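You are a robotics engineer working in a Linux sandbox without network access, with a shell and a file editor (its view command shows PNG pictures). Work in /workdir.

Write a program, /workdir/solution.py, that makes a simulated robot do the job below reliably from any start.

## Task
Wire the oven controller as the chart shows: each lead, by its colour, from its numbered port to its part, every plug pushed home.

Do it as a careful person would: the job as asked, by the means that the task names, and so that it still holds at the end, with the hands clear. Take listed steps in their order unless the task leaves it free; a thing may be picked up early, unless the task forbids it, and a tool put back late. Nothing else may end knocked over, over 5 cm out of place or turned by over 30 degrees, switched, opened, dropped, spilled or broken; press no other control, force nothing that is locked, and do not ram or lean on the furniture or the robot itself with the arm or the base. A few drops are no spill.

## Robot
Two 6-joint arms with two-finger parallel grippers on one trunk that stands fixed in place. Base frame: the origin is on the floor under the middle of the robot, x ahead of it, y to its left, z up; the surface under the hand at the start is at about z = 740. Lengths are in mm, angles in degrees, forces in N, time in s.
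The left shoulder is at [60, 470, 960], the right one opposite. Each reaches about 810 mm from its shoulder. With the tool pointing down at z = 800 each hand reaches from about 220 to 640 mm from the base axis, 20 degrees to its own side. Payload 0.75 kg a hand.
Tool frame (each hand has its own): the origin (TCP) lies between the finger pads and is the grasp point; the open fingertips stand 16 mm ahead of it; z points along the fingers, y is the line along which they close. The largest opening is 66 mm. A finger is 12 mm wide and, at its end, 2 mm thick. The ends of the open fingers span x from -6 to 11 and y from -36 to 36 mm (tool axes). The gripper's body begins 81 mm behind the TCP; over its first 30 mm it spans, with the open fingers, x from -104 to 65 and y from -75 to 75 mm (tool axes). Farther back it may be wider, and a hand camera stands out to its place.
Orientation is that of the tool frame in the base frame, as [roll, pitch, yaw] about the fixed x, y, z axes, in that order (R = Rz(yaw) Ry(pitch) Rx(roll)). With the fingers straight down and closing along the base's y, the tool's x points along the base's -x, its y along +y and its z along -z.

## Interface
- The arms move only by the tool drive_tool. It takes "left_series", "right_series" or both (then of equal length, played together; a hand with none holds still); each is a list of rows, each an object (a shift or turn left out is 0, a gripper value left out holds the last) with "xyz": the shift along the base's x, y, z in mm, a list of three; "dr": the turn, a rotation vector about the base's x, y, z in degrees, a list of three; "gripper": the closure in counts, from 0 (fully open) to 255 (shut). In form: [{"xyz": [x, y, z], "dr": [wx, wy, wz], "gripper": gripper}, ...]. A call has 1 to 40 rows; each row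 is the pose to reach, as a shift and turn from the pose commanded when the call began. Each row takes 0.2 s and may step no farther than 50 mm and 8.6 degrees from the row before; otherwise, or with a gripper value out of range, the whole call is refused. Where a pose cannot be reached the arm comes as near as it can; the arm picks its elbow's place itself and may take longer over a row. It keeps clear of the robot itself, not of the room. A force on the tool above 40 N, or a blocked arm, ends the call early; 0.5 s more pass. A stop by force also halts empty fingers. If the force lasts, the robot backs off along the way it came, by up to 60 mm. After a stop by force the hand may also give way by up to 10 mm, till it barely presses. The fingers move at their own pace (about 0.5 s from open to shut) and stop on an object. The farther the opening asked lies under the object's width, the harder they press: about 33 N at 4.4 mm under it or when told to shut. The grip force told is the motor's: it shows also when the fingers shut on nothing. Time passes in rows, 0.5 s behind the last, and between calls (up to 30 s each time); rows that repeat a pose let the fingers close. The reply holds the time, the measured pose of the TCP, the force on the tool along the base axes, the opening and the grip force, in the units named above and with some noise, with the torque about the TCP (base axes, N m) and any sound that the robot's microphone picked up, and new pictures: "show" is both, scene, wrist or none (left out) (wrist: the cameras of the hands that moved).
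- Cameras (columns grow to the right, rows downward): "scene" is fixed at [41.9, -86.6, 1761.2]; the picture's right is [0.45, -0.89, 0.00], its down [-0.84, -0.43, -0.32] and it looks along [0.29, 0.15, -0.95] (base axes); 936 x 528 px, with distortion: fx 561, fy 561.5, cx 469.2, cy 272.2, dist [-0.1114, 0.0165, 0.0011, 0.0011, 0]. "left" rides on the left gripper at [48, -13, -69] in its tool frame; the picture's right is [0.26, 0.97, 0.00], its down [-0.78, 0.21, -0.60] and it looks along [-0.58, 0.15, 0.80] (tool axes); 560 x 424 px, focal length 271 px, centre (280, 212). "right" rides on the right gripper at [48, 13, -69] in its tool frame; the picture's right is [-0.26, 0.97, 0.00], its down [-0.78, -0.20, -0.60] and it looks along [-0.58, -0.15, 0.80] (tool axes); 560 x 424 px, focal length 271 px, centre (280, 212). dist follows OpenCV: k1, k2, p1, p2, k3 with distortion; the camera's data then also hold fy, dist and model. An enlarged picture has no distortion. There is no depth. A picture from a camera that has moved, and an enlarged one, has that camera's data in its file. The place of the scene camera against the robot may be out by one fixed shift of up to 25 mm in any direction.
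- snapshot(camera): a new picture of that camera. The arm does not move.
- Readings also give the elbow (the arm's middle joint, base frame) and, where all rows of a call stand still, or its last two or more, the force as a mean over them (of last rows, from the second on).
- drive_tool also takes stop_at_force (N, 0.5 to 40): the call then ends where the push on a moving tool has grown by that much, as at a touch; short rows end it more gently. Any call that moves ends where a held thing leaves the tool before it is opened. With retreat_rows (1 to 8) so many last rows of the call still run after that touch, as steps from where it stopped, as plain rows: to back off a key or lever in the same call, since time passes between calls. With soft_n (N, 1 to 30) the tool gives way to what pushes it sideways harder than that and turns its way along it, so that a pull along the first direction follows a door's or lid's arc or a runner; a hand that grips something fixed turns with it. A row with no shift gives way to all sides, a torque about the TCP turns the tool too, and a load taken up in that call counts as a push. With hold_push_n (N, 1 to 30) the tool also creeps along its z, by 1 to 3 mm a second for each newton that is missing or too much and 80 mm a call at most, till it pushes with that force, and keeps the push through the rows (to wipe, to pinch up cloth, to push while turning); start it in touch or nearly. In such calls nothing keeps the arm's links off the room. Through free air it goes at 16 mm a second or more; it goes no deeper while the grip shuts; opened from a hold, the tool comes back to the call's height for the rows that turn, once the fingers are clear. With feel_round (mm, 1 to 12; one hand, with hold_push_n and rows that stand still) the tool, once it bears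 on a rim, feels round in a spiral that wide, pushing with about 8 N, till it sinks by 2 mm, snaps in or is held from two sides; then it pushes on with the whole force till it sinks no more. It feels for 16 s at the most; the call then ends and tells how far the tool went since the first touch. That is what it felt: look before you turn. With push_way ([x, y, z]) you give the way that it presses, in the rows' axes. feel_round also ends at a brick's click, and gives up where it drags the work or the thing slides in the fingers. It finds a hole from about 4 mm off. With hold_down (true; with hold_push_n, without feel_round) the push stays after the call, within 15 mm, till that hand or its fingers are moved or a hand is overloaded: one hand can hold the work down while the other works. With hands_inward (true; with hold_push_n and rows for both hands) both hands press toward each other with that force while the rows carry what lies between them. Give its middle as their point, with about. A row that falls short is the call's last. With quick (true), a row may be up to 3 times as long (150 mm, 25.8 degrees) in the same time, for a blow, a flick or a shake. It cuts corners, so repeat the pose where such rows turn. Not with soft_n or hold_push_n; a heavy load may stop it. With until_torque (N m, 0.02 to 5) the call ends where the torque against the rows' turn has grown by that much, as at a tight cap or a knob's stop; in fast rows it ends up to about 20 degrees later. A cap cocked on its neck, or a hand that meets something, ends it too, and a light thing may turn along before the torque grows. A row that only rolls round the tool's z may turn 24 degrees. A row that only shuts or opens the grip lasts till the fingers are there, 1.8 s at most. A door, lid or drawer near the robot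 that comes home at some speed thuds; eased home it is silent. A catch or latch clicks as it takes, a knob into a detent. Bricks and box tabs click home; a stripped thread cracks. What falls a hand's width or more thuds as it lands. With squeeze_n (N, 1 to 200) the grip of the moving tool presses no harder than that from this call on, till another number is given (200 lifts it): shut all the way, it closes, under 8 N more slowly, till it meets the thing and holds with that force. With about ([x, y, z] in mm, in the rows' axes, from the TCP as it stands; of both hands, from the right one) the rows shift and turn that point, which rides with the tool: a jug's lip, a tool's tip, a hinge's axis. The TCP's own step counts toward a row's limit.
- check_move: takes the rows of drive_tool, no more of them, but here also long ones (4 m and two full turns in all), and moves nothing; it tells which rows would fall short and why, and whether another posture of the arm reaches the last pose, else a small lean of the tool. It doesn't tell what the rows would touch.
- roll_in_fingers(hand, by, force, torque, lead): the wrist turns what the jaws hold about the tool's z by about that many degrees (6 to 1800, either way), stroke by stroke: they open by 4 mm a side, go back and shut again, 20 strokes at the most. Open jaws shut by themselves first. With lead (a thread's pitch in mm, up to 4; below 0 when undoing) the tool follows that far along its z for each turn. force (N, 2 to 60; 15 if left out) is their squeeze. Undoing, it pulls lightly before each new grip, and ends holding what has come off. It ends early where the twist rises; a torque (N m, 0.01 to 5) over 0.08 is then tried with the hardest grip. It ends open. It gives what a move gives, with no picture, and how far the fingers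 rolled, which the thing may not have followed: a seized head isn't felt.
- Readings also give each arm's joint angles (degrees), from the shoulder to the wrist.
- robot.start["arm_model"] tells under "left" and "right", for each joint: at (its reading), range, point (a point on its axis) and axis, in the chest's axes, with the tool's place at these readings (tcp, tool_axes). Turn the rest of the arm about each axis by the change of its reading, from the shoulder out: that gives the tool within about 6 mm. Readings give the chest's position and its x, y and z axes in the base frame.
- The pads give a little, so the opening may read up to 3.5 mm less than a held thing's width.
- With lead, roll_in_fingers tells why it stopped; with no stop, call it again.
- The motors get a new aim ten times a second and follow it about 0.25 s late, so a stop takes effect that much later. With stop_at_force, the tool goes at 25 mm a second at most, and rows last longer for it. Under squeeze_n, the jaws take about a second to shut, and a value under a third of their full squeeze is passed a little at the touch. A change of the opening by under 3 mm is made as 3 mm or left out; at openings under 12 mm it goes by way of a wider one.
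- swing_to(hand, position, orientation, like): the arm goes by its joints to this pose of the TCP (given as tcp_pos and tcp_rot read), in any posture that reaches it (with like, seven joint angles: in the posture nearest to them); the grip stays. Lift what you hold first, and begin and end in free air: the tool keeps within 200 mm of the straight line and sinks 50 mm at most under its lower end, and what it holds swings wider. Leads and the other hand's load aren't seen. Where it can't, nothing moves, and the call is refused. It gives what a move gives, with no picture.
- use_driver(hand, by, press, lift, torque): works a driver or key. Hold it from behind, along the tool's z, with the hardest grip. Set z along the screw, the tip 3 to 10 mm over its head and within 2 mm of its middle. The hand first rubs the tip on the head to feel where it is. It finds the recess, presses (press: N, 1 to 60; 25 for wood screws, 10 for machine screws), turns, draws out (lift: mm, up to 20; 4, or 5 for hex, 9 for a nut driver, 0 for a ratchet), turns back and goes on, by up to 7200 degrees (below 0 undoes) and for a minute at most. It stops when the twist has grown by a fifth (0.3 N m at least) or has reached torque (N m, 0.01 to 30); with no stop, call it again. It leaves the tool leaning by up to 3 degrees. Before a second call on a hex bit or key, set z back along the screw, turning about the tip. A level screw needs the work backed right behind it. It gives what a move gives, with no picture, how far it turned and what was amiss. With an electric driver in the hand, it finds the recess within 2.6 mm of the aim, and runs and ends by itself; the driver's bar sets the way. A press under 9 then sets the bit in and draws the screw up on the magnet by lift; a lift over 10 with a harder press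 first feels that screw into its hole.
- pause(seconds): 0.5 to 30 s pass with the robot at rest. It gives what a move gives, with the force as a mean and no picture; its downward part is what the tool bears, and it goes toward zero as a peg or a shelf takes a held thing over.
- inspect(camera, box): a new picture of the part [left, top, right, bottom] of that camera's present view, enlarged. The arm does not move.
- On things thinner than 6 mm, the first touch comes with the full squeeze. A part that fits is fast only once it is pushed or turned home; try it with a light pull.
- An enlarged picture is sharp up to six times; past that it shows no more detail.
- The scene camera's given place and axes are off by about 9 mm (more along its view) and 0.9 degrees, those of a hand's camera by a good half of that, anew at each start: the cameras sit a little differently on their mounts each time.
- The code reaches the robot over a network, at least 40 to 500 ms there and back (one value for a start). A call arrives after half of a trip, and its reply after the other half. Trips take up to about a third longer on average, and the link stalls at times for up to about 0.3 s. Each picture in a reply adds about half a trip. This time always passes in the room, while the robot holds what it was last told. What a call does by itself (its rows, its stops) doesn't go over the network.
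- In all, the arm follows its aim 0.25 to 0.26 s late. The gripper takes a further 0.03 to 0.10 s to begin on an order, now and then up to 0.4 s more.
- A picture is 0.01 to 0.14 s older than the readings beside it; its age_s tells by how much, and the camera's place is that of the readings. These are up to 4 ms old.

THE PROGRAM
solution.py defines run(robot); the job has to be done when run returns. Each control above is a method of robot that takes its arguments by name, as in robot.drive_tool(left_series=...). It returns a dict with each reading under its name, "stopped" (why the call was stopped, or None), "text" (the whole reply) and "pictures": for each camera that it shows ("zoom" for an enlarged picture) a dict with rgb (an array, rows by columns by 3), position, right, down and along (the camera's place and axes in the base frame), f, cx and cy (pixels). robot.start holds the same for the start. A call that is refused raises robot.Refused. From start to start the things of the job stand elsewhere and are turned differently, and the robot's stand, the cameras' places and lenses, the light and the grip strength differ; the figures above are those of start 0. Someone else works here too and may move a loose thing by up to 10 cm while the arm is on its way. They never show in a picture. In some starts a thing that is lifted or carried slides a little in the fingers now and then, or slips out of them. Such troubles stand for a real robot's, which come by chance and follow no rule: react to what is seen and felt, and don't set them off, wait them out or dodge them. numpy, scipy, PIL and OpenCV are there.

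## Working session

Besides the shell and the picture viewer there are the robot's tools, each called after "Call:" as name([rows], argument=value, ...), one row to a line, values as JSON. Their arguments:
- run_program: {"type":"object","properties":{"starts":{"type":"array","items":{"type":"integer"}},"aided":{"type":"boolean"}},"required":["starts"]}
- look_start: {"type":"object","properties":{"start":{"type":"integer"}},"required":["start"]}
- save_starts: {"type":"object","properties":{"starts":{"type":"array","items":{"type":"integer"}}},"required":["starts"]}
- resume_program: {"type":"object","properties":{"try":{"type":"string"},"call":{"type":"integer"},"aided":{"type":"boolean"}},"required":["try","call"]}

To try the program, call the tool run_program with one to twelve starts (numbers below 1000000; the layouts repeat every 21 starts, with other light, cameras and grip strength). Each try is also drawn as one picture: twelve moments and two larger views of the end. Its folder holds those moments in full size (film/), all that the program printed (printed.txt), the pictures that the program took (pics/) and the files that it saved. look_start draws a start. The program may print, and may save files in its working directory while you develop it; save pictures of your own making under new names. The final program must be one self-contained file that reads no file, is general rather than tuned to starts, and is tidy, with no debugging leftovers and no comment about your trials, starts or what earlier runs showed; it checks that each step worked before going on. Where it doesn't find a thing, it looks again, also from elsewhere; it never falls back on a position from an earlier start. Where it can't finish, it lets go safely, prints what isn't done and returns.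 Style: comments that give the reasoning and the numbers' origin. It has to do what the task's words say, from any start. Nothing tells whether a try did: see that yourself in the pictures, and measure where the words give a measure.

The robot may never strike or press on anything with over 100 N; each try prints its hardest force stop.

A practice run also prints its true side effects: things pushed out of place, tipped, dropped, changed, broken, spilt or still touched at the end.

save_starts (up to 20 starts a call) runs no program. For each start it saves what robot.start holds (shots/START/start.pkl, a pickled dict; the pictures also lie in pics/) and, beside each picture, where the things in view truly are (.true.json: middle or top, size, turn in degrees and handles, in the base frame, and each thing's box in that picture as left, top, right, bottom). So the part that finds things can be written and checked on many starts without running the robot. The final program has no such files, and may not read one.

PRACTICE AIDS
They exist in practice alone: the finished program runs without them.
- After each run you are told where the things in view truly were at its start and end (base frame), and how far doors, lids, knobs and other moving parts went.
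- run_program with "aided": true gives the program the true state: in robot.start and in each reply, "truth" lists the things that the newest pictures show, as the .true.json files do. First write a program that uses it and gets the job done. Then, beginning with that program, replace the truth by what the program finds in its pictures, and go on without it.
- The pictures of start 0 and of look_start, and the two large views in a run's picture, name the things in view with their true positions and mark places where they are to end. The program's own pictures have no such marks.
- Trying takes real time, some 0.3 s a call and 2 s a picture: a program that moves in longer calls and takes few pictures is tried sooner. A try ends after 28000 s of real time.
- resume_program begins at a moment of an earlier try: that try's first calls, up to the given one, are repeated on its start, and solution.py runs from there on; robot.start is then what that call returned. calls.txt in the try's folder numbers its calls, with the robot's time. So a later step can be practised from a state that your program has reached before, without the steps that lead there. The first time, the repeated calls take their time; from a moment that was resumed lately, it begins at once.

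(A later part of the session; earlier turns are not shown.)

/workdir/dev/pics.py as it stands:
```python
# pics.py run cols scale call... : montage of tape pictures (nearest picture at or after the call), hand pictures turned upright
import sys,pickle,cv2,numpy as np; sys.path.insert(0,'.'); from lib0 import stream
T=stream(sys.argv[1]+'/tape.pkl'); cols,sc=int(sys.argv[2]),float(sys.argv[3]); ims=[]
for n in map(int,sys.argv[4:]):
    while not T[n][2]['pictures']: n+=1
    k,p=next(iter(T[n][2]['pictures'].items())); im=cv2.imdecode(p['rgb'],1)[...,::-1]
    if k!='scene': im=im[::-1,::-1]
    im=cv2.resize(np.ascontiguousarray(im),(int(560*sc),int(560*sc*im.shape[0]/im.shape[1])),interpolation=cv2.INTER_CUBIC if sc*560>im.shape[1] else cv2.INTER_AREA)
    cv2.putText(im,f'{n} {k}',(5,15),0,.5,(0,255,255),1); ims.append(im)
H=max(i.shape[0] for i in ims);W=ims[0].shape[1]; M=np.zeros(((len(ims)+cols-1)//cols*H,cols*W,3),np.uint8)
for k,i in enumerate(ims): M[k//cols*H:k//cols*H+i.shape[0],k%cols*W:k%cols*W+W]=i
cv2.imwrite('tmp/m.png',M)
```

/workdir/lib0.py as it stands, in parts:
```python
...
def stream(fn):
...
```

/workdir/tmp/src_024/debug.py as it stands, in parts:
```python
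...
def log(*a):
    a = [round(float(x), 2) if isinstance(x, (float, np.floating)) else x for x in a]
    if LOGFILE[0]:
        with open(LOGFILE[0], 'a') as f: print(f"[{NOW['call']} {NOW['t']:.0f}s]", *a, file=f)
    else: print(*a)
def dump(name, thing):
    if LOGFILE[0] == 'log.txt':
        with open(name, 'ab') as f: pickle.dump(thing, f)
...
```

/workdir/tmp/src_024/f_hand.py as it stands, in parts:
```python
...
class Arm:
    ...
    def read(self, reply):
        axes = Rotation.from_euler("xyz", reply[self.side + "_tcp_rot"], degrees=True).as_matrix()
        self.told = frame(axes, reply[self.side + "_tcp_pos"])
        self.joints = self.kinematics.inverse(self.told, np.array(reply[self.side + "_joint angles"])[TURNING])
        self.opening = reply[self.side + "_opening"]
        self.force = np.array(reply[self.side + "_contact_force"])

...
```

View /workdir/tmp/m.png

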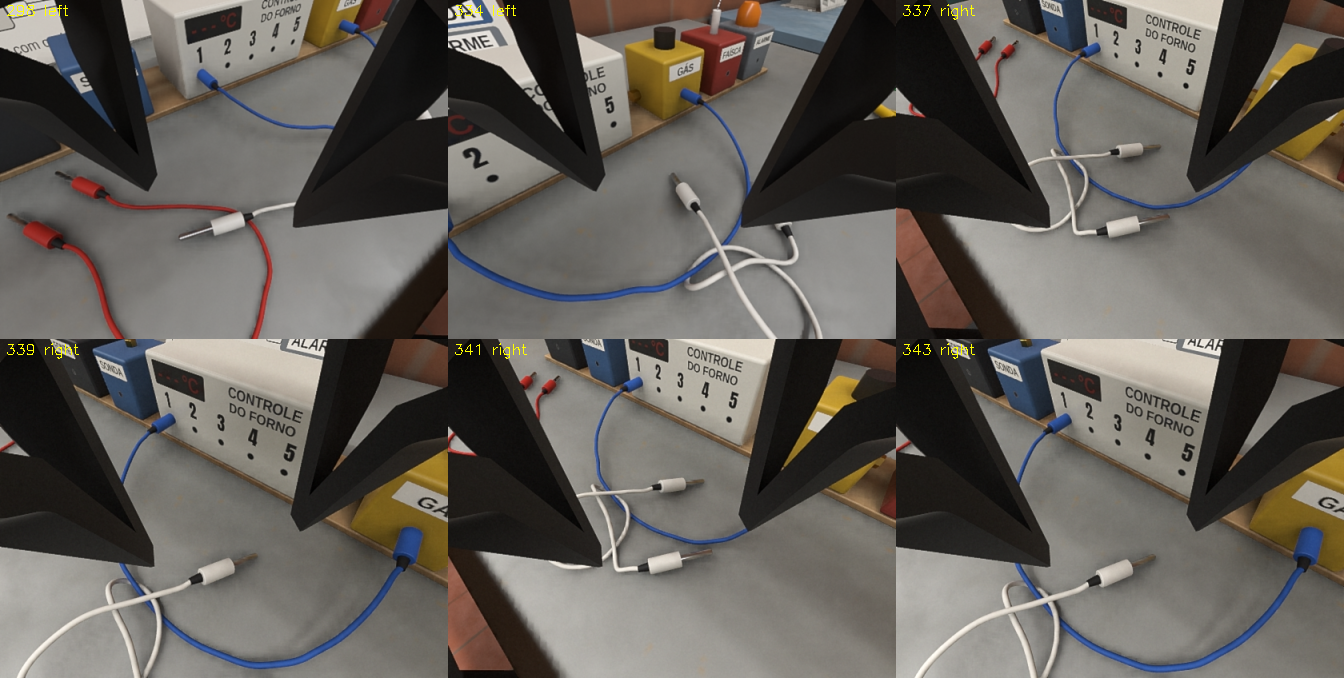

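```bash
cd /workdir && awk -F'[][ ]' '$2>=646 && $2<=795' runs/024_start75/log.txt | grep -E "barrel|entry|TROUBLE|hover|at grasp|picture left [0-9]{3,4}$|PUSH" | grep -v "left 271" | cut -c1-170 | head -50;  awk -F'[][ ]' '$2>=277 && $2<=356' runs/024_start86/log.txt | grep -E "barrel|entry|TROUBLE|hover|at grasp|PUSH" | cut -c1-170 | head -70
```

```text
[648 787s] hover [ -0.51  -1.35   2.41  -0.68 -11.37] 76 0.78
[654 794s] at grasp [ 0.05 -0.27  0.2   1.41 -2.05  2.04] 28.0 12.7
[675 817s] picture left 716
[675 817s] barrel green [ 1.72 -2.13 -9.69] [ 0.98 -0.1  -0.85 -0.48  0.49] 23 0.32
[681 827s] TROUBLE the green plug does not sit well in the fingers
[685 832s] hover [-1.12  0.25  2.98  0.18  7.63] 81 0.85
[691 839s] at grasp [-0.75 -0.39 -0.24  1.37 -3.66  4.64] 28.0 12.4
[710 857s] picture left 716
[710 857s] barrel green [ 5.77 -1.73 11.94] [-0.14 -0.58 -0.04 -0.28 -0.98] 24 0.33
[716 867s] TROUBLE the green plug does not sit well in the fingers
[720 871s] hover [-0.34  1.23  5.06  2.23 13.31] 88 0.87
[725 877s] at grasp [-0.17 -0.07  0.2   0.36 -0.99  0.92] 28.0 12.4
[746 898s] picture left 716
[746 898s] barrel green [-1.71  4.49 13.17] [-0.64  0.08  0.72  0.09 -1.92] 49 0.71
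[746 898s] entry port 2 inf -35
[752 907s] TROUBLE the green plug has shifted too far in the fingers
[756 911s] hover [-0.62 -0.07 -0.32  0.08 -0.32] 94 0.93
[761 917s] at grasp [-0.57 -0.15  0.11  2.21 -2.02  2.91] 28.0 12.7
[785 940s] picture left 716
[785 940s] barrel green [ 0.22 -1.05  3.73] [ 0.4   0.06 -0.44 -0.17  0.79] 53 0.71
[785 940s] entry port 2 inf -35
[791 951s] TROUBLE the green plug has shifted too far in the fingers
[279 349s] hover [-0.79  0.41  1.39 -0.77 -1.33] 79 0.81
[284 355s] at grasp [ 0.27 -0.12  0.22  1.9   0.62  0.56] 28.0 12.5
[286 358s] barrel white [ -3.5   -2.55 -16.35] [ 2.2  -0.15 -0.43 -1.05  1.22] 38 0.57
[286 358s] entry port 5 0.2 0
[292 364s] PUSH 0.0 [ 1.12 -0.08  0.08] 0 None [-10.  -12.4   4.8]
[293 365s] PUSH 0 [ 1.15  0.99 -0.68] 0 None [-12.8 -12.7   5. ]
[294 366s] PUSH 3.56 [ 1.35  0.99 -0.87] 0 None [-13.3  -7.3   6.4]
[295 367s] PUSH 6.92 [ 1.45  0.88 -0.97] 0 None [-18.2 -11.    5.5]
[296 368s] PUSH 10.41 [ 1.52  0.87 -1.09] 0 None [-22.9  -9.8   5. ]
[299 370s] barrel white [-1.24 -0.64 -4.22] [ 0.82 -0.   -0.43 -0.61 -0.29] 39 0.66
[299 370s] entry port 5 0.12 0
[305 376s] PUSH 0.0 [ 1.27 -0.04  0.65] 0 None [ -9.8 -11.1   4.4]
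[306 377s] PUSH 0 [ 2.24  0.94 -1.18] 0 None [-11.6 -11.5   6.3]
[307 378s] PUSH 2.44 [ 2.37  1.8  -1.94] 0 None [-14.   -8.8   6.1]
[308 379s] PUSH 5.88 [ 2.45  1.99 -2.16] 0 None [-19.7 -14.1   5.9]
[309 380s] PUSH 9.39 [ 2.78  2.01 -2.64] 0 None [-19.9  -7.9   6.7]
[312 382s] barrel white [-4.75  0.44 -1.22] [ 3.9  -0.44 -0.58 -1.62  0.2 ] 38 0.62
[312 382s] entry port 5 0.21 0
[318 388s] PUSH 0.0 [ 2.11 -0.55  0.37] 0 None [ -8.7 -11.5   6.3]
[319 389s] PUSH 0 [ 2.15  0.71 -0.58] 0 None [-13.5 -12.1   6.1]
[320 390s] PUSH 3.55 [ 2.12  1.3  -1.12] 0 None [-14.9  -7.9   6.9]
[321 391s] PUSH 7.19 [ 2.2   1.18 -1.34] 0 None [-17.6  -8.9   4.9]
[324 393s] barrel white [-3.59  0.15 -1.2 ] [ 2.68  0.24 -0.22  0.54  0.35] 36 0.55
[324 393s] entry port 5 0.32 0
[330 399s] PUSH 0.0 [ 0.97  0.32 -0.43] 0 None [-6.6 -6.6  5.8]
[331 400s] PUSH 0 [ 1.73  1.09 -1.07] 0 None [-11.7 -11.2   5.3]
[332 401s] PUSH 2.69 [ 1.91  1.49 -1.6 ] 0 None [-12.3  -8.2   6.3]
[333 402s] PUSH 6.08 [ 2.01  1.59 -1.7 ] 0 None [-16.6  -7.    5.6]
[334 403s] PUSH 9.56 [ 2.11  1.28 -1.9 ] 0 None [-19.5 -10.3   6.4]
[337 405s] barrel white [-2.96  0.22 -2.31] [ 2.88 -0.12 -0.48 -0.34  1.21] 35 0.56
[337 405s] entry port 5 0.32 0
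[343 411s] PUSH 0.0 [ 0.94 -0.74 -0.04] 0 None [ -8.7 -10.6   6.2]
[344 412s] PUSH 0 [ 2.1   0.31 -1.17] 0 None [-10.3 -11.6   5.9]
[345 413s] PUSH 2.21 [ 2.44  1.08 -1.82] 0 None [-14.2 -10.8   6.8]
[346 414s] PUSH 5.4 [ 2.54  1.18 -1.92] 0 None [-14.9  -6.3   5.8]
[347 415s] PUSH 8.88 [ 2.74  0.88 -2.22] 0 None [-22.6 -12.6   6.4]
[350 417s] barrel white [-5.47  0.47 -1.55] [-2.55  0.03  0.38  0.88  1.48] 29 0.45
[350 417s] entry port 5 inf -35
[356 426s] TROUBLE the white plug has shifted too far in the fingers
```

```bash
cd /workdir && awk -F'[][ ]' '$2>=277 && $2<=400' runs/024_start86/log.txt | grep -E "locate|barrel|entry|seat" | cut -c1-170 | head -40; python3 dev/pics.py runs/024_start86 3 0.9 286 288 299 301 324 326 350 366 369
```

```text
[277 346s] locate right [ 0.02 -0.01  0.03 -0.38 -0.13 -0.14] 221 0.9 True 1
[279 349s] locate right [ 0.04 -0.01 -0.03  0.21  0.31 -0.09] 141 0.89 True 1
[286 358s] barrel white [ -3.5   -2.55 -16.35] [ 2.2  -0.15 -0.43 -1.05  1.22] 38 0.57
[286 358s] entry port 5 0.2 0
[288 360s] locate right [-0.08  0.01  0.07 -0.19 -0.1  -0.13] 123 0.84 True 8
[299 370s] barrel white [-1.24 -0.64 -4.22] [ 0.82 -0.   -0.43 -0.61 -0.29] 39 0.66
[299 370s] entry port 5 0.12 0
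[301 372s] locate right [-0.04 -0.01  0.02  0.23 -0.14 -0.01] 129 0.84 True 8
[312 382s] barrel white [-4.75  0.44 -1.22] [ 3.9  -0.44 -0.58 -1.62  0.2 ] 38 0.62
[312 382s] entry port 5 0.21 0
[314 383s] locate right [ 0.04  0.05 -0.02  0.    0.06 -0.27] 124 0.84 True 8
[324 393s] barrel white [-3.59  0.15 -1.2 ] [ 2.68  0.24 -0.22  0.54  0.35] 36 0.55
[324 393s] entry port 5 0.32 0
[326 394s] locate right [ 0.02 -0.03 -0.    0.26  0.22  0.21] 126 0.84 True 8
[337 405s] barrel white [-2.96  0.22 -2.31] [ 2.88 -0.12 -0.48 -0.34  1.21] 35 0.56
[337 405s] entry port 5 0.32 0
[339 406s] locate right [-0.01  0.02  0.03 -0.02  0.1  -0.08] 132 0.85 True 1
[350 417s] barrel white [-5.47  0.47 -1.55] [-2.55  0.03  0.38  0.88  1.48] 29 0.45
[350 417s] entry port 5 inf -35
[356 426s] locate right [ 0.06  0.04 -0.04 -0.63 -0.07 -0.11] 223 0.91 True 1
[358 428s] locate right [-0.02 -0.03  0.01 -0.17 -0.24 -0.08] 226 0.91 True 1
[360 430s] locate right [-0.05 -0.08 -0.02  0.22  0.07  0.29] 118 0.87 True 1
[367 439s] barrel white [ 0.57 -0.61 -0.68] [ 0.61  0.   -0.43  0.07  0.24] 57 0.72
[367 439s] entry port 5 0.89 14
[369 441s] locate right [-0.02  0.03  0.01 -0.21 -0.08 -0.54] 91 0.96 True 1
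[395 469s] locate right [ 0.02  0.11 -0.01  0.06 -0.35 -0.17] 219 0.83 True 8
[395 469s] barrel white [4.02 0.02 0.69] [-0.38  0.01  0.04 -0.43  0.76] 57 0.81
[395 469s] seat port 5 0.36
[397 471s] locate right [ 0.08  0.02 -0.03  0.21  0.25 -0.49] 216 0.82 True 8
[399 477s] locate right [0. 0. 0. 0. 0. 0.] 0 0.0 False 8
```

View /workdir/tmp/m.png

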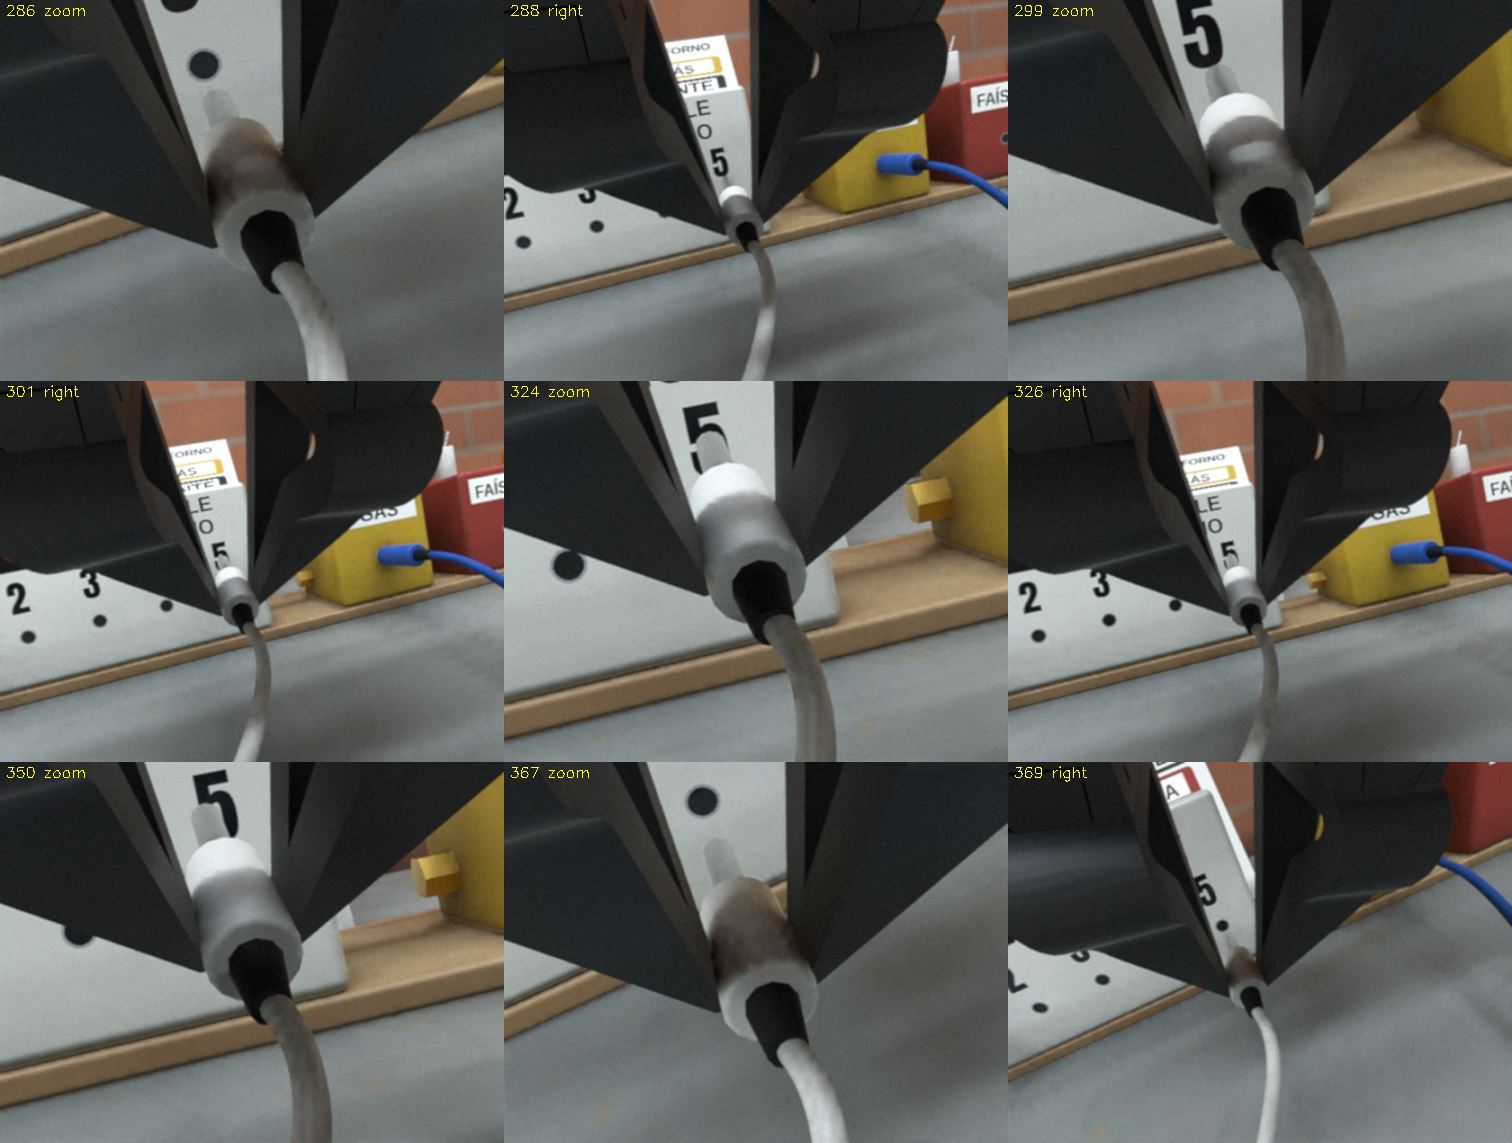

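```bash
cd /workdir && cat dev/hover_data.py; cat src/debug.py; cat dev/tail.py; cat src/b_fitting.py; ls runs; df -h . | tail -1
```

```text
import sys,pickle,os
RUN=sys.argv[1]
exec(open('tmp/sol_022.py').read())
LOGFILE[0]='/dev/null'
D=[]
f0=fit_plug
def fit_plug(view,camera,colour,guess,spread,reaches):
    r=f0(view,camera,colour,guess,spread,reaches)
    if len(reaches)==6: D.append(dict(call=NOW['call'],rgb=np.uint8(view.rgb),free=np.uint8(view.free*255),f=view.f,centre=view.centre,camera=camera,colour=colour,guess=guess,old=(r[1].x,r[1].found,r[1].share),truth=NOW['truth']))
    return r
try: plain_run(Tape(None,f'runs/{RUN}/tape.pkl'))
except TapeEnd as e: print(RUN,e)
pickle.dump(D,open(f'tmp/hover_{RUN}.pkl','wb')); print(RUN,len(D),NOW['call'])
import pickle, time, os
np.set_printoptions(suppress=True, precision=2, linewidth=250)
LOGFILE = ['log.txt']
NOW = dict(call=0, t=0.0, truth=None)
def log(*a):
    a = [round(float(x), 2) if isinstance(x, (float, np.floating)) else x for x in a]
    if LOGFILE[0]:
        with open(LOGFILE[0], 'a') as f: print(f"[{NOW['call']} {NOW['t']:.0f}s]", *a, file=f)
    else: print(*a)
def dump(name, thing):
    if LOGFILE[0] == 'log.txt':
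        with open(name, 'ab') as f: pickle.dump(thing, f)
def record(arm, view, picture):
    view.number = NOW['call']
    dump('views.pkl', dict(n=view.number, side=arm.side, mount=arm.mount, opening=arm.opening, tool=arm.tool(), board=arm.board(), joints=arm.joints))
    log('picture', arm.side, round(view.f))
def packed(reply, fn):
    out = dict(reply)
    out['pictures'] = {k: dict(p, rgb=fn(p['rgb'])) for k, p in (reply.get('pictures') or {}).items()}
    return out
def read_tape(name):
    import glob
    out = []
    for part in sorted(glob.glob(name.replace('tape.pkl', 'tape*.pkl'))):
        with open(part, 'rb') as f:
            while True:
                try: out.append(pickle.load(f))
                except EOFError: break
    return out
class TapeEnd(BaseException): pass
class Tape:
    """Records the robot's replies; with a tape, plays its first calls back before going live."""
    def __init__(self, robot, tape=None, upto=None):
        self.robot, self.played = robot, read_tape(tape)[:None if upto is None else upto + 1] if tape else []
        self.Refused = robot.Refused if robot else RuntimeError
        NOW['call'] = -1
        self.start = self.call('start', {})
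    def call(self, name, kw):
        NOW['call'] += 1
        if NOW['call'] < len(self.played):
            was, _, reply = self.played[NOW['call']]
            if was != name: raise TapeEnd(f'call {NOW["call"]}: {name} but tape has {was}')
            reply = packed(reply, lambda b: cv2.imdecode(b, 1))
        elif self.robot is None: raise TapeEnd('end')
        else: reply = self.robot.start if name == 'start' else getattr(self.robot, name)(**kw)
        dump(f"tape{NOW['call'] // 200:02d}.pkl", (name, kw, packed(reply, lambda a: cv2.imencode('.png', a)[1])))
        NOW['t'] = reply.get('time_s', NOW['t']); NOW['truth'] = reply.get('truth') or NOW['truth']
        return reply
    def __getattr__(self, name):
        return lambda **kw: self.call(name, kw)


plain_run = run
def run(robot):
    plain_run(Tape(robot))
# ---------------------------------------------------------------- pictures


def tone(rgb):
    """Brightness and two hue values as logarithms, so that exposure and colour
    cast only add a constant. The 12 keeps the grain of dark pixels down."""
    r, g, b = np.moveaxis(np.log(np.asarray(rgb, np.float32) + 12), -1, 0)
    return np.stack([(r + g + b) / 3, r - g, g - b], -1)


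def sample(image, uv):
    """Image values at sub-pixel places."""
    flat = np.float32(uv).reshape(-1, uv.shape[-2], 2)
    values = cv2.remap(image, flat[..., 0], flat[..., 1], cv2.INTER_LINEAR,
                       borderMode=cv2.BORDER_REPLICATE)
    return values.reshape(uv.shape[:-1] + image.shape[2:])


class View:
    """A picture with its lens. free marks the pixels that no finger hides."""

    def __init__(self, picture):
        self.f = float(picture["f"])
        self.centre = np.array([picture["cx"], picture["cy"]], float)
        rgb = picture["rgb"]
        if "dist" in picture:
            lens = np.array([[self.f, 0, self.centre[0]],
                             [0, picture.get("fy", self.f), self.centre[1]], [0, 0, 1]])
            square = lens.copy()
            square[1, 1] = self.f
            rgb = cv2.undistort(rgb, lens, np.array(picture["dist"], float), None, square)
        self.rgb = rgb.astype(np.float32)
        self.size = np.array(rgb.shape[1::-1])
        self.free = np.ones(rgb.shape[:2], np.float32)
        axes = np.column_stack([picture["right"], picture["down"], picture["along"]])
        self.told = frame(axes, picture["position"])

    def pixels(self, camera, points):
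        seen = (np.asarray(points, float) - camera[:3, 3]) @ camera[:3, :3]
        return self.project(seen)

    def project(self, seen):
        return self.centre + self.f * seen[..., :2] / np.maximum(seen[..., 2:], 1e-3)

    def pixels_for(self, camera, changes, points):
        """The points' pixels for each of many changes of the camera's pose."""
        eyes, axes = camera[:3, 3] + changes[:, 3:], turn(changes[:, :3]) @ camera[:3, :3]
        return np.clip(self.project((points - eyes[:, None]) @ axes), -9, 9999)

    def rays(self, camera, uv):
        flat = (np.asarray(uv, float) - self.centre) / self.f
        return np.concatenate([flat, np.ones_like(flat[..., :1])], -1) @ camera[:3, :3].T

    def shows(self, uv):
        inside = ((uv > 2) & (uv < self.size - 3)).all(-1)
        return inside & (sample(self.free, np.clip(uv, -9, 9999)) > 0.5)

    def tones(self):
        """Tone of each pixel against the grey that fills most of a picture: the table."""
        tones = tone(self.rgb)
        some = tones[::4, ::4][self.free[::4, ::4] > 0.5]
        grey = some[(np.hypot(some[:, 1], some[:, 2]) < 0.22) & (some[:, 0] > 4.2)]
        return tones - np.median(grey if len(grey) > 50 else some, axis=0)


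class Outline:
    """Points on a thing's visible edges, each with the edge's direction, the way
    out of the thing, and how the colour changes that way (zero: unknown)."""

    def __init__(self):
        self.pieces = []

    def add(self, points, along, outward, step=(0, 0, 0), keep=True):
        columns = [np.broadcast_to(np.array(c, float), points.shape)
                   for c in (points, along, outward, unit(step))]
        self.pieces.append(np.stack(columns)[:, np.broadcast_to(keep, len(points))])

    def arrays(self):
        return np.concatenate(self.pieces, axis=1)


def find_edges(view, uv, normals, steps, reach):
    """Offset along each normal to the best edge within reach pixels, and its strength."""
    t = np.arange(-reach - 1, reach + 1.01, 0.5)
    line = uv[:, None] + t[:, None] * normals[:, None]
    sideways = normals[:, None, ::-1] * [1, -1]
    profile = sum(sample(view.rgb, line + k * sideways) for k in (-1, 0, 1)) / 3
    slope = profile[:, 2:] - profile[:, :-2]
    strength = np.where(steps.any(1)[:, None], (slope * steps[:, None]).sum(2),
                        np.linalg.norm(slope, axis=2))
    before, here, after, t = strength[:, :-2], strength[:, 1:-1], strength[:, 2:], t[2:-2]
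    peaks = np.where((here >= before) & (here > after), here, 0)
    best = np.argmax(peaks * np.exp(-0.5 * (t / (0.8 * reach + 0.5)) ** 2), axis=1)
    at = np.arange(len(uv)), best
    bend = np.minimum(before[at] - 2 * here[at] + after[at], -1e-6)
    return t[best] + np.clip(0.25 * (before[at] - after[at]) / bend, -0.5, 0.5), peaks[at]


class Fit:
    """Lays a model's outline on the edges of pictures from one camera pose.

    outline(eye) gives the model's edges as seen from eye, camera(x) the camera's
    pose in the model's frame for unknowns x, which are 0 with covariance prior
    beforehand. The search narrows through reaches (pixels). Afterwards x and
    covariance hold the result, found the count of points that lie on an edge,
    and share their part of all that should show."""

    NOISE = 0.6  # pixels; edges scatter by 0.2, but neighbours err alike

    def __init__(self, views, outline, camera, prior, reaches, start=None):
        self.x = np.zeros(len(prior)) if start is None else np.array(start, float)
        self.covariance, self.found, self.share = prior, 0, 0.0
        belief = np.linalg.inv(prior)
        for reach in reaches:
            eye = camera(self.x)
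            others = [camera(self.x + 0.01 * e) for e in np.eye(len(prior))]
            model = outline(eye[:3, 3])
            measured = [self.measure(view, model, eye, others, reach) for view in views]
            slopes, offsets, trust = (np.concatenate(m) for m in zip(*measured))
            if len(offsets) < 6:
                return
            change = np.zeros(len(prior))
            for width in np.geomspace(reach, max(reach / 4, 1.0), 6):
                weight = trust / (1 + ((offsets - slopes @ change) / width) ** 2) ** 2
                weight /= max(self.NOISE, 0.15 * reach) ** 2
                information = slopes.T @ (weight[:, None] * slopes) + belief
                change = np.linalg.solve(information, slopes.T @ (weight * offsets) - belief @ self.x)
            self.x = self.x + change
        on_edge = (np.abs(offsets - slopes @ change) < 1.0) & (trust > 0.3)
        self.covariance = np.linalg.inv(information)
        self.found, self.share = int(on_edge.sum()), float(on_edge.mean())

    @staticmethod
    def measure(view, model, eye, others, reach):
        points, along, outward, steps = model[:, view.shows(view.pixels(eye, model[0]))]
        if not len(points):
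            return np.zeros((0, len(others))), np.zeros(0), np.zeros(0)
        uv = view.pixels(eye, points)
        normals = unit(view.pixels(eye, points + 0.1 * along) - uv)[:, ::-1] * [1, -1]
        normals *= np.sign(((view.pixels(eye, points + 0.1 * outward) - uv) * normals).sum(1))[:, None]
        offsets, strength = find_edges(view, uv, normals, steps, reach)
        slopes = np.stack([((view.pixels(o, points) - uv) * normals).sum(1) for o in others], 1)
        # Grain alone makes slopes of up to 4 grey levels a pixel.
        return slopes / 0.01, offsets, np.clip(strength / 4 - 1, 0, 1)


def search(score, spread, rounds, seed=0):
    """Best x of score(many x), by drawing ever closer round the best so far."""
    random = np.random.default_rng(seed)
    best = np.zeros((1, len(spread)))
    for scale, count in rounds:
        drawn = best[random.integers(len(best), size=count)]
        x = np.vstack([best, drawn + random.normal(size=drawn.shape) * spread * scale])
        scores = np.concatenate([score(part) for part in np.array_split(x, 1 + len(x) // 500)])
        order = np.argsort(-scores)
        best = x[order[:max(3, int(25 * scale))]]
    return best[0], scores[order[0]]


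002_start1
003_start0
004_start0
004_start11
004_start16
005_start0
005_start11
005_start3
006_start11
007_start11
007_start3
008_start11
009_start11
010_start11
011_start0
011_start11
011_start3
012_start0
012_start1
012_start11
012_start3
012_start4
012_start7
013_start0
014_start10
014_start2
014_start5
014_start6
014_start8
014_start9
015_start21
015_start23
015_start24
015_start26
015_start27
015_start29
015_start30
015_start31
016_start22
016_start25
016_start28
016_start32
016_start33
016_start34
016_start35
016_start36
016_start37
016_start38
016_start39
016_start40
018_start25
019_start1
020_start37
020_start42
020_start43
020_start44
020_start45
020_start46
020_start47
020_start48
020_start49
020_start50
020_start51
020_start52
021_start5
022_start54
022_start56
022_start59
022_start60
022_start61
022_start63
022_start64
022_start65
022_start68
022_start70
022_start71
022_start79
023_start61
024_start100
024_start75
024_start77
024_start80
024_start81
024_start82
024_start84
024_start85
024_start86
024_start89
024_start91
024_start92
/dev/vda        252G  8.1G   74G  10% /
```

```bash
cd /workdir && cat src/c_models.py; cat dev/truth.py
```

```text
# ---------------------------------------------------------------- the board
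# All work is laid out in the board's frame: the origin is on the table under
# port 3, x runs into the board, y to the left, z up. The sizes are measured
# from enlarged pictures; where the board stands is found anew on each run.

SOCKET_Z, SOCKET_RADIUS = 40.0, 3.6
PLATE_TOP, PLATE_ENDS, ROUNDING = 8.0, (-461.0, 382.0), 4.7
LABEL_Z = (63.9, 82.2)
DISPLAY = (20.8, 94.3, 79.3, 103.1)
KNOBS = {"SONDA": 160.0, "GAS": 115.0, "FAISCA": 148.0, "ALARME": 135.0}  # tops of what stands on the boxes
# name: middle y, width, depth, top, label width, colour (the table being grey 115)
BOXES = {
    "FONTE": (310.0, 99.6, 80.5, 89.4, 58.3, (40, 42, 46)),
    "SONDA": (185.0, 69.8, 80.5, 89.4, 58.3, (45, 80, 130)),
    "controller": (0.0, 210.0, 90.3, 109.4, 0, (150, 150, 150)),
    "GAS": (-195.0, 74.9, 80.5, 89.4, 58.3, (140, 115, 25)),
    "FAISCA": (-300.0, 69.8, 80.5, 89.4, 58.3, (120, 35, 35)),
    "ALARME": (-395.0, 69.8, 80.5, 89.4, 58.3, (85, 92, 105)),
}
PARTS = [name for name in BOXES if name != "controller"]
SOCKETS = {f"port {n}": 40.0 * (3 - n) for n in range(1, 6)}
SOCKETS.update({name: BOXES[name][0] for name in PARTS})
CORNERS = np.array([[[0, y - w / 2, PLATE_TOP], [depth, y + w / 2, top]]
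                    for y, w, depth, top, _, _ in BOXES.values()])
LIGHTER, DARKER, LESS_BROWN = (1, 1, 1), (-1, -1, -1), (0, 0.4, 1)
X, Y, Z = np.eye(3)


def clear_of_boxes(points, eye):
    """Which points no box hides from eye."""
    way = (eye - points)[:, None] + 1e-9
    near = (CORNERS[:, 0] + 1.5 - points[:, None]) / way
    far = (CORNERS[:, 1] - 1.5 - points[:, None]) / way
    enters, leaves = np.minimum(near, far).max(2), np.maximum(near, far).min(2)
    return ~((leaves > enters) & (leaves > 0)).any(1)


def board_outline(eye, empty=tuple(SOCKETS)):
    """Empty sockets, labels, the display, the plate's foot and the boxes' silhouettes."""
    outline = Outline()
    angle = np.linspace(0, 2 * np.pi, 16, endpoint=False)
    ring = np.outer(np.cos(angle), Y) + np.outer(np.sin(angle), Z)
    for name in empty:
        middle = np.array([0, SOCKETS[name], SOCKET_Z])
        outline.add(middle + SOCKET_RADIUS * ring, np.cross(X, ring), ring, LIGHTER)
    labels = [(y - w / 2, y + w / 2, *LABEL_Z, DARKER) for y, _, _, _, w, _ in BOXES.values() if w]
    for y0, y1, z0, z1, step in labels + [(*DISPLAY, LIGHTER)]:
        for z, out in ((z0, -Z), (z1, Z)):
            outline.add(spaced([0, y0, z], [0, y1, z], 12), Y, out, step)
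        for y, out in ((y0, -Y), (y1, Y)):
            outline.add(spaced([0, y, z0], [0, y, z1], 6), Z, out, step)
    foot = spaced([0.5, PLATE_ENDS[0], 0.8], [0.5, PLATE_ENDS[1], 0.8], 100)
    outline.add(foot, Y, -X - Z, LESS_BROWN)
    # A rounded edge shows where the line of sight grazes it.
    for core in CORNERS + [[ROUNDING], [-ROUNDING]]:
        for axis, along in enumerate((X, Y, Z)):
            for ends in ((0, 0), (0, 1), (1, 0), (1, 1)):
                pick = np.insert(ends, axis, 0)
                start = core[pick, range(3)]
                length = core[1, axis] - core[0, axis]
                out = (2 * pick - 1) * (1 - along)
                grazing = unit(np.cross(along, start - eye))
                grazing *= np.sign(grazing @ out)
                if (grazing * out > -1e-9).all():
                    edge = spaced(start, start + length * along, int(length / 9))
                    outline.add(edge + ROUNDING * grazing, along, grazing)
    model = outline.arrays()
    return model[:, clear_of_boxes(model[0], eye)]


def board_patches(eye):
    """Points on the board's faces with their tones, for a first rough match."""
    points, colours = [], []

    def patch(low, high, colour, pitch=9.0):
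        grid = [spaced(a, b, max(1, int((b - a) / pitch))) for a, b in zip(low, high)]
        grid = np.stack(np.meshgrid(*grid), -1).reshape(-1, 3)
        points.append(grid)
        colours.append(np.tile(colour, (len(grid), 1)))

    for (low, high), (y, _, _, top, label, colour) in zip(CORNERS, BOXES.values()):
        patch(low, [0, high[1], 53 if label else 30], colour)
        patch([0, low[1], top], high, 1.25 * np.array(colour), 14)
        if label:
            patch([0, y - label / 2, LABEL_Z[0]], [0, y + label / 2, LABEL_Z[1]], (130, 130, 130), 6)
    patch([0, DISPLAY[0], DISPLAY[2]], [0, DISPLAY[1], DISPLAY[3]], (40, 35, 35), 7)
    patch([0, PLATE_ENDS[0], 5], [0, PLATE_ENDS[1], 5], (125, 98, 70))
    patch([-22, PLATE_ENDS[0], 0], [-22, PLATE_ENDS[1], 0], (115, 115, 115))
    for (left, _), (_, right) in zip(CORNERS, CORNERS[1:]):
        patch([0, right[1], PLATE_TOP], [30, left[1], PLATE_TOP], (110, 85, 60), 7)
    points, colours = np.vstack(points), np.vstack(colours)
    seen = clear_of_boxes(points, eye)
    return points[seen], tone(colours[seen]) - tone([115, 115, 115])


def likeness(tones, expected, width=0.25):
    """1 where tones match, falling to 0; brightness counts half, as shading changes it."""
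    return np.exp(-0.5 * (((tones - expected) * [0.5, 1, 1]) ** 2).sum(-1) / width ** 2)


# ---------------------------------------------------------------- a plug
# Its frame: the origin in the middle of the coloured barrel, x along the pin.
# Barrel 14 by 28 mm, pin 30 mm, black sleeve 10 mm.

BARREL_RADIUS, BARREL_HALF = 7.0, 13.9
PIN_RADIUS, PIN_TIP = 3.1, 43.5
SLEEVE_END, SLEEVE_RADII = -24.0, (3.0, 3.85)
HOME = PIN_TIP - BARREL_HALF  # the tip's depth when the barrel meets the face
# colour: its two hue values against the table's grey (medians of some 40 plugs each)
HUES = {"red": (1.0, 0.07), "green": (-0.75, 0.55), "blue": (-0.4, -0.56), "yellow": (0.18, 1.1)}
COLOURS = [*HUES, "white"]
# colour: how red, green and blue change from the barrel to something grey
FADING = {"red": (-2, 1, 1), "green": (1, -1.6, 0.4), "blue": (1, 0.3, -1.5),
          "yellow": (-0.7, -0.6, 1.3), "white": DARKER}


def lying(plug):
    """This pose laid flat on the table."""
    return pose(np.r_[plug[:2, 3], BARREL_RADIUS], heading_of(plug))


def in_line(socket, depth=HOME, roll=0.0):
    """A plug on a socket's axis, its tip that far past the face."""
    return pose((depth - PIN_TIP, SOCKETS[socket], SOCKET_Z), roll=roll)


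def colour_maps(tones, surround):
    """For each lead colour, 0 to 1 for how well each pixel has it. Shade and gloss
    weaken a hue but do not turn it. White is grey that is a fifth or more
    brighter than the table round it."""
    hue, maps = tones[..., 1:], {}
    for colour, (a, b) in HUES.items():
        along, across = (hue @ way / (a * a + b * b) for way in ((a, b), (-b, a)))
        maps[colour] = np.clip(4 * along - 1, 0, 1) * np.clip(3 - 8 * np.abs(across) / (0.4 + np.abs(along)), 0, 1)
    grey = np.clip(3 - 15 * np.linalg.norm(hue, axis=-1), 0, 1)
    maps["white"] = grey * np.clip(8 * (tones[..., 0] - surround) - 1, 0, 1)
    return {colour: np.float32(shares) for colour, shares in maps.items()}


def plug_outline(eye, colour):
    outline = Outline()
    distance = np.hypot(eye[1], eye[2])
    toward = np.array([0, eye[1], eye[2]]) / distance
    across = np.cross(X, toward)

    def sides(x0, x1, r0, r1, count, step):
        x, r = spaced(x0, x1, count)[:, None], spaced(r0, r1, count)[:, None]
        taper = (r1 - r0) / (x1 - x0)
        cosine = np.clip((r0 + taper * (eye[0] - x0)) / distance, -0.95, 0.95)
        for side in (-1, 1):
            out = cosine * toward + side * np.sqrt(1 - cosine ** 2) * across
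            outline.add(x * X + r * out, X + taper * out, out, step)

    def rim(x, radius, facing, count, step):
        # Of an end that faces the eye the far half is silhouette, else the near half.
        angle = np.linspace(-1.15, 1.15, count) + np.pi * (facing * (eye[0] - x) > 0)
        out = np.outer(np.cos(angle), toward) + np.outer(np.sin(angle), across)
        along = np.cross(X, out)
        corner = (x - 0.8 * facing) * X + (radius - 0.8) * out  # rims are rounded by 0.8 mm
        grazing = unit(np.cross(along, corner - eye))
        grazing *= np.sign((grazing * (facing * X + out)).sum(1))[:, None]
        outline.add(corner + 0.8 * grazing, along, grazing, step)

    sides(-BARREL_HALF + 1, BARREL_HALF - 1, BARREL_RADIUS, BARREL_RADIUS, 14, FADING[colour])
    for facing in (-1, 1):
        rim(facing * BARREL_HALF, BARREL_RADIUS, facing, 13, FADING[colour])
    sides(BARREL_HALF, PIN_TIP, PIN_RADIUS, PIN_RADIUS, 12, (0, 0, 0))  # bright metal may be lighter or darker
    rim(PIN_TIP, PIN_RADIUS, 1, 9, (0, 0, 0))
    sides(SLEEVE_END, -BARREL_HALF, *SLEEVE_RADII, 6, LIGHTER)
    if eye[0] < -BARREL_HALF:
        angle = np.linspace(-1.3, 1.3, 11)
        out = np.outer(np.cos(angle), toward) + np.outer(np.sin(angle), across)
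        outline.add(-(BARREL_HALF + 0.3) * X + SLEEVE_RADII[1] * out, np.cross(X, out), out, LIGHTER)
    # Drop the points whose line of sight runs through another piece of the plug.
    model = outline.arrays()
    sight = model[0][:, None] + np.linspace(0.5, 40, 40)[:, None] * unit(eye - model[0])[:, None]
    joints = [SLEEVE_END, -BARREL_HALF, BARREL_HALF, PIN_TIP + 0.1]
    piece = np.searchsorted(joints, sight[..., 0])
    radius = np.array([2.6, 3.7, BARREL_RADIUS + 0.2, PIN_RADIUS + 0.2, 0])[piece]
    other = piece != np.searchsorted(joints, model[0][:, :1])
    return model[:, ~(other & (np.hypot(sight[..., 1], sight[..., 2]) < radius)).any(1)]


# ---------------------------------------------------------------- the chart
# A card of 420 by 304 mm that leans back by 29.5 degrees behind the board. Places on
# it are y from its middle and z from its foot. Row n has port n's number, two plugs in
# the lead's colour, and the part's name in a frame of the part's colour.

CARD_LEAN = 29.5
ROW_Z = 241 - 40.3 * np.arange(5)
DIGIT_Y, ICON_YS, FRAME_YS = 158, (118, 110, 102, -38, -46, -54), (-65, -68, -187, -190)


def on_card(ys, zs):
    return np.array([(0, y, z) for y in ys for z in zs], float)


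# ---------------------------------------------------------------- the fingers
# Each is a wedge, measured from pictures at several openings (tool frame).

WIDEST = 66.0
TIP_FRONT, TIP_BACK, TIP_Z, TIP_THICK = -1.8, 8.1, 16.0, 2.06
FRONT_EDGE = np.array([-0.355, 0.098, -1])  # from the tip up the inner face
BACK_EDGE = np.array([0.204, 0.426, -1])  # from the tip up the outer face


def finger_outline(opening):
    outline = Outline()
    for side in (-1, 1):
        mirror = np.array([1, side, 1])
        front = np.array([TIP_FRONT, opening / 2, TIP_Z]) * mirror
        back = np.array([TIP_BACK, opening / 2, TIP_Z]) * mirror
        outer = back + side * TIP_THICK * Y
        outline.add(spaced(front, front + 44 * FRONT_EDGE * mirror, 20), FRONT_EDGE * mirror, -side * Y, LIGHTER)
        outline.add(spaced(outer, outer + 32 * BACK_EDGE * mirror, 20), BACK_EDGE * mirror, side * Y + Z, LIGHTER)
        outline.add(spaced(front, back, 10), X, -side * Y, LIGHTER)
    return outline.arrays()


def clear_of_fingers(points, eye, opening):
    """Which points between the fingers they do not hide from eye."""
    sight = points[:, None] + np.linspace(0.02, 0.6, 40)[:, None] * (eye - points)[:, None]
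    x, y, up = sight[..., 0], np.abs(sight[..., 1]) - opening / 2, TIP_Z - sight[..., 2]
    return ~((up > 0) & (x > TIP_FRONT + up * FRONT_EDGE[0] - 0.5) & (x < TIP_BACK + up * BACK_EDGE[0] + 0.5)
             & (y > up * FRONT_EDGE[1] - 0.3) & (y < TIP_THICK + up * BACK_EDGE[1])).any(1)


def mask_fingers(view, mount, opening, margin=0.5):
    """Takes the fingers, grown by margin mm, and their round roots out of view.free."""
    for side in (-1, 1):
        def section(up):
            front, back = TIP_FRONT + up * FRONT_EDGE[0], TIP_BACK + up * BACK_EDGE[0]
            inner = opening / 2 + up * FRONT_EDGE[1] - margin
            outer = opening / 2 + TIP_THICK + up * BACK_EDGE[1] + margin
            return [(x, side * y, TIP_Z - up) for x in (front - margin, back + margin) for y in (inner, outer)]
        root = [(x, side * (opening / 2 + y), z) for x, z in ((29, -42), (29, -60), (10, -30), (-25, -70))
                for y in (8, 60)]
        for solid in (section(-margin) + section(80), root):
            uv = np.clip(view.pixels(mount, solid), -5000, 5000)
            cv2.fillConvexPoly(view.free, cv2.convexHull(np.int32(np.round(uv))), 0)


FINGERS_DOWN = np.diag([-1.0, 1, -1, 1])


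def hand_pose(position=(0, 0, 0), heading=0.0, lean=0.0):
    """The tool with its fingers down, their tips swung forward by lean."""
    return pose(position, heading, lean) @ FINGERS_DOWN


def grip_on_plug(lean, along=0.0, heading=0.0):
    """The tool's pose in a lying plug's frame: the middle of the fingertips' 10 mm
    on the barrel, and their lower corner 1 mm over the table."""
    past_axis = (BARREL_RADIUS - 1 - 5 * np.sin(np.radians(lean))) / np.cos(np.radians(lean))
    return hand_pose((along, 0, 0), heading, lean) @ pose((-(TIP_FRONT + TIP_BACK) / 2, 0, past_axis - TIP_Z))


def hand_points(opening):
    """Points on the parts of the hand that could touch the board, as the other hand's camera shows them."""
    def sheet(xs, ys, z):
        return [(x, y, z) for x in np.linspace(*xs, 4) for y in np.arange(ys[0], ys[1] + 1, 12.5)]
    fingers = [(x, side * (opening / 2 + y), TIP_Z - up) for up in range(0, 70, 8) for side in (-1, 1)
               for x in (TIP_FRONT + up * FRONT_EDGE[0], TIP_BACK + up * BACK_EDGE[0])
               for y in (0, TIP_THICK + min(up, 40) * BACK_EDGE[1])]
    rail, housing = sheet((-30, 30), (-75, 75), -81), sheet((-104, -55), (-25, 25), -100)
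    return np.array(fingers + rail + housing + sheet((40, 65), (-25, 25), -62))


def clearance(tool, points, wired):
    """How far these points of the hand stay from the board and the plugs in it."""
    solids = [*CORNERS, [[0, PLATE_ENDS[0], 0], [100, PLATE_ENDS[1], PLATE_TOP]]]
    solids += [[[22, SOCKETS[name] - 18, 0], [58, SOCKETS[name] + 18, top]] for name, top in KNOBS.items()]
    solids += [[[SLEEVE_END - BARREL_HALF, SOCKETS[name] - BARREL_RADIUS, SOCKET_Z - BARREL_RADIUS],
                [0, SOCKETS[name] + BARREL_RADIUS, SOCKET_Z + BARREL_RADIUS]] for name in wired]
    solids, points = np.array(solids), carry(tool, points)[:, None]
    return np.maximum(solids[:, 0] - points, points - solids[:, 1]).max(2).min()


import sys; sys.path.insert(0,'.'); from lib0 import *
for run in sys.argv[1:]:
    T=stream(f'{run}/tape.pkl'); hist={}
    for n,(name,kw,r) in enumerate(T):
        for t in r.get('truth') or []:
            if 'plug' in t['name'] and abs(t['centre'][2]-780)<1.5 and min(abs(t['centre'][0]-490),abs(t['centre'][0]-540))<12:
                h=hist.setdefault((t['name'][0],round(t['centre'][1]/5)*5),[])
                if not h or abs(h[-1][1]-t['centre'][0])>.15: h.append((n,t['centre'][0]))
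    print(run,*[f"\n   {k} {v}" for k,v in hist.items()])
```

```bash
cd /workdir && cat > dev/held_data.py <<'E'
# held_data.py -> tmp/held.pkl : every first enlarged picture of a held plug, with the truth
import sys,pickle,re,glob,os; sys.path.insert(0,'.'); from lib0 import stream
import numpy as np
D=[]
for run in sorted(glob.glob('runs/02[024]_*')+glob.glob('runs/016_*')):
    L=open(run+'/log.txt').read().split('\n'); V={v['n']:v for v in stream(run+'/views.pkl')}
    want=[]; first=False
    for i,l in enumerate(L):
        m=re.match(r'\[(\d+) \d+s\] MOVE (\w+) \[.*?\] (\w+) \((\d+), (-?\d+)\) (.*)',l)
        if m: colour,lean,first=m[2],int(m[4]),True; dest=m[6]
        m=re.match(r'\[(\d+) \d+s\] cords (\w+) (-?\d+) ',l)
        if m: along=int(m[3])
        m=re.match(r'\[(\d+) \d+s\] picture \w+ (\d+)',l)
        if m and int(m[2])>500 and want is not None and i+1<len(L) and 'barrel' in L[i+1]:
            want.append((int(m[1]),colour,lean,along,first,L[i+1],dest[:7])); first=False
    if not want: continue
    T=stream(run+'/tape.pkl')
    for n,colour,lean,along,first,line,dest in want:
        r=T[n][2]; truth=[t for t in (r.get('truth') or []) if t['name']==colour+' plug']
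        D.append(dict(run=run[5:],n=n,colour=colour,lean=lean,along=along,first=first,line=line,dest=dest,pic=r['pictures']['zoom'],truth=truth,**{k:V[n][k] for k in ('side','mount','opening','tool','board')}))
pickle.dump(D,open('tmp/held.pkl','wb')); print(len(D),sum(d['first'] for d in D),sum(bool(d['truth']) for d in D)); print(D[5]['truth'],D[5]['line'])
E
time python3 dev/held_data.py; cat src/a_geometry.py | sed -n 1,90p
```

```text
483 477 483
[{'name': 'red plug', 'centre': [541.0, 120.0, 780.0], 'size': [14.0, 14.0, 68.0], 'yaw': -90.0, 'tilt': 90, 'foot_top_z': [773.0, 787.0]}, {'name': 'red plug', 'centre': [487.0, -179.0, 777.0], 'size': [14.0, 14.0, 68.0], 'yaw': -91.0, 'tilt': 89, 'foot_top_z': [769.0, 786.0]}] [519 648s] barrel red [-1.64 -1.61 -1.01] [ 0.2   0.06  0.06 -0.46  1.44] 58 0.68
from collections import Counter, namedtuple
from contextlib import suppress
from itertools import permutations, product

import cv2
import numpy as np
from scipy.spatial.transform import Rotation

# ---------------------------------------------------------------- poses
# A pose is a 4 x 4 matrix. A small change of pose is six numbers: a rotation
# vector in degrees and a shift in mm.


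def unit(v):
    v = np.asarray(v, float)
    return v / (np.linalg.norm(v, axis=-1, keepdims=True) + 1e-12)


def turn(rotvec):
    return Rotation.from_rotvec(np.array(rotvec, float), degrees=True).as_matrix()


def pose(position=(0, 0, 0), heading=0.0, pitch=0.0, roll=0.0):
    """Pose whose x axis has this heading and points up by pitch."""
    T = np.eye(4)
    T[:3, :3] = Rotation.from_euler("xyz", [roll, -pitch, heading], degrees=True).as_matrix()
    T[:3, 3] = position
    return T


def frame(axes, position):
    """Pose from axes (columns) that may be a little out of square."""
    u, _, vt = np.linalg.svd(np.array(axes, float))
    T = pose(position)
    T[:3, :3] = u @ vt
    return T


def inv(T):
    return np.linalg.inv(T)


def carry(T, points):
    return np.asarray(points, float) @ T[:3, :3].T + T[:3, 3]


def nudge(T, change):
    """T turned about its own origin and shifted, in its parent's axes."""
    moved = T.copy()
    moved[:3, :3] = turn(change[:3]) @ T[:3, :3]
    moved[:3, 3] += change[3:]
    return moved


def shifted(T, shift):
    return pose(shift) @ T


def gap(goal, T):
    """The change that nudges T onto goal."""
    rotvec = Rotation.from_matrix(goal[:3, :3] @ T[:3, :3].T).as_rotvec(degrees=True)
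    return np.r_[rotvec, goal[:3, 3] - T[:3, 3]]


def apart(A, B):
    return np.linalg.norm(A[:3, 3] - B[:3, 3])


def heading_of(T):
    return np.degrees(np.arctan2(T[..., 1, 0], T[..., 0, 0]))


def flat(T):
    """x, y and heading, for one pose or many."""
    return np.stack([T[..., 0, 3], T[..., 1, 3], heading_of(T)], -1)


def pitch_of(T):
    return np.degrees(np.arcsin(np.clip(T[2, 0], -1, 1)))


def wrapped(angle):
    return (angle + 180) % 360 - 180


def spaced(a, b, count):
    """Points evenly spread between a and b, without the ends."""
    return np.linspace(np.array(a, float), np.array(b, float), count + 2)[1:-1]


real	0m10.673s
user	0m6.649s
sys	0m2.019s
```

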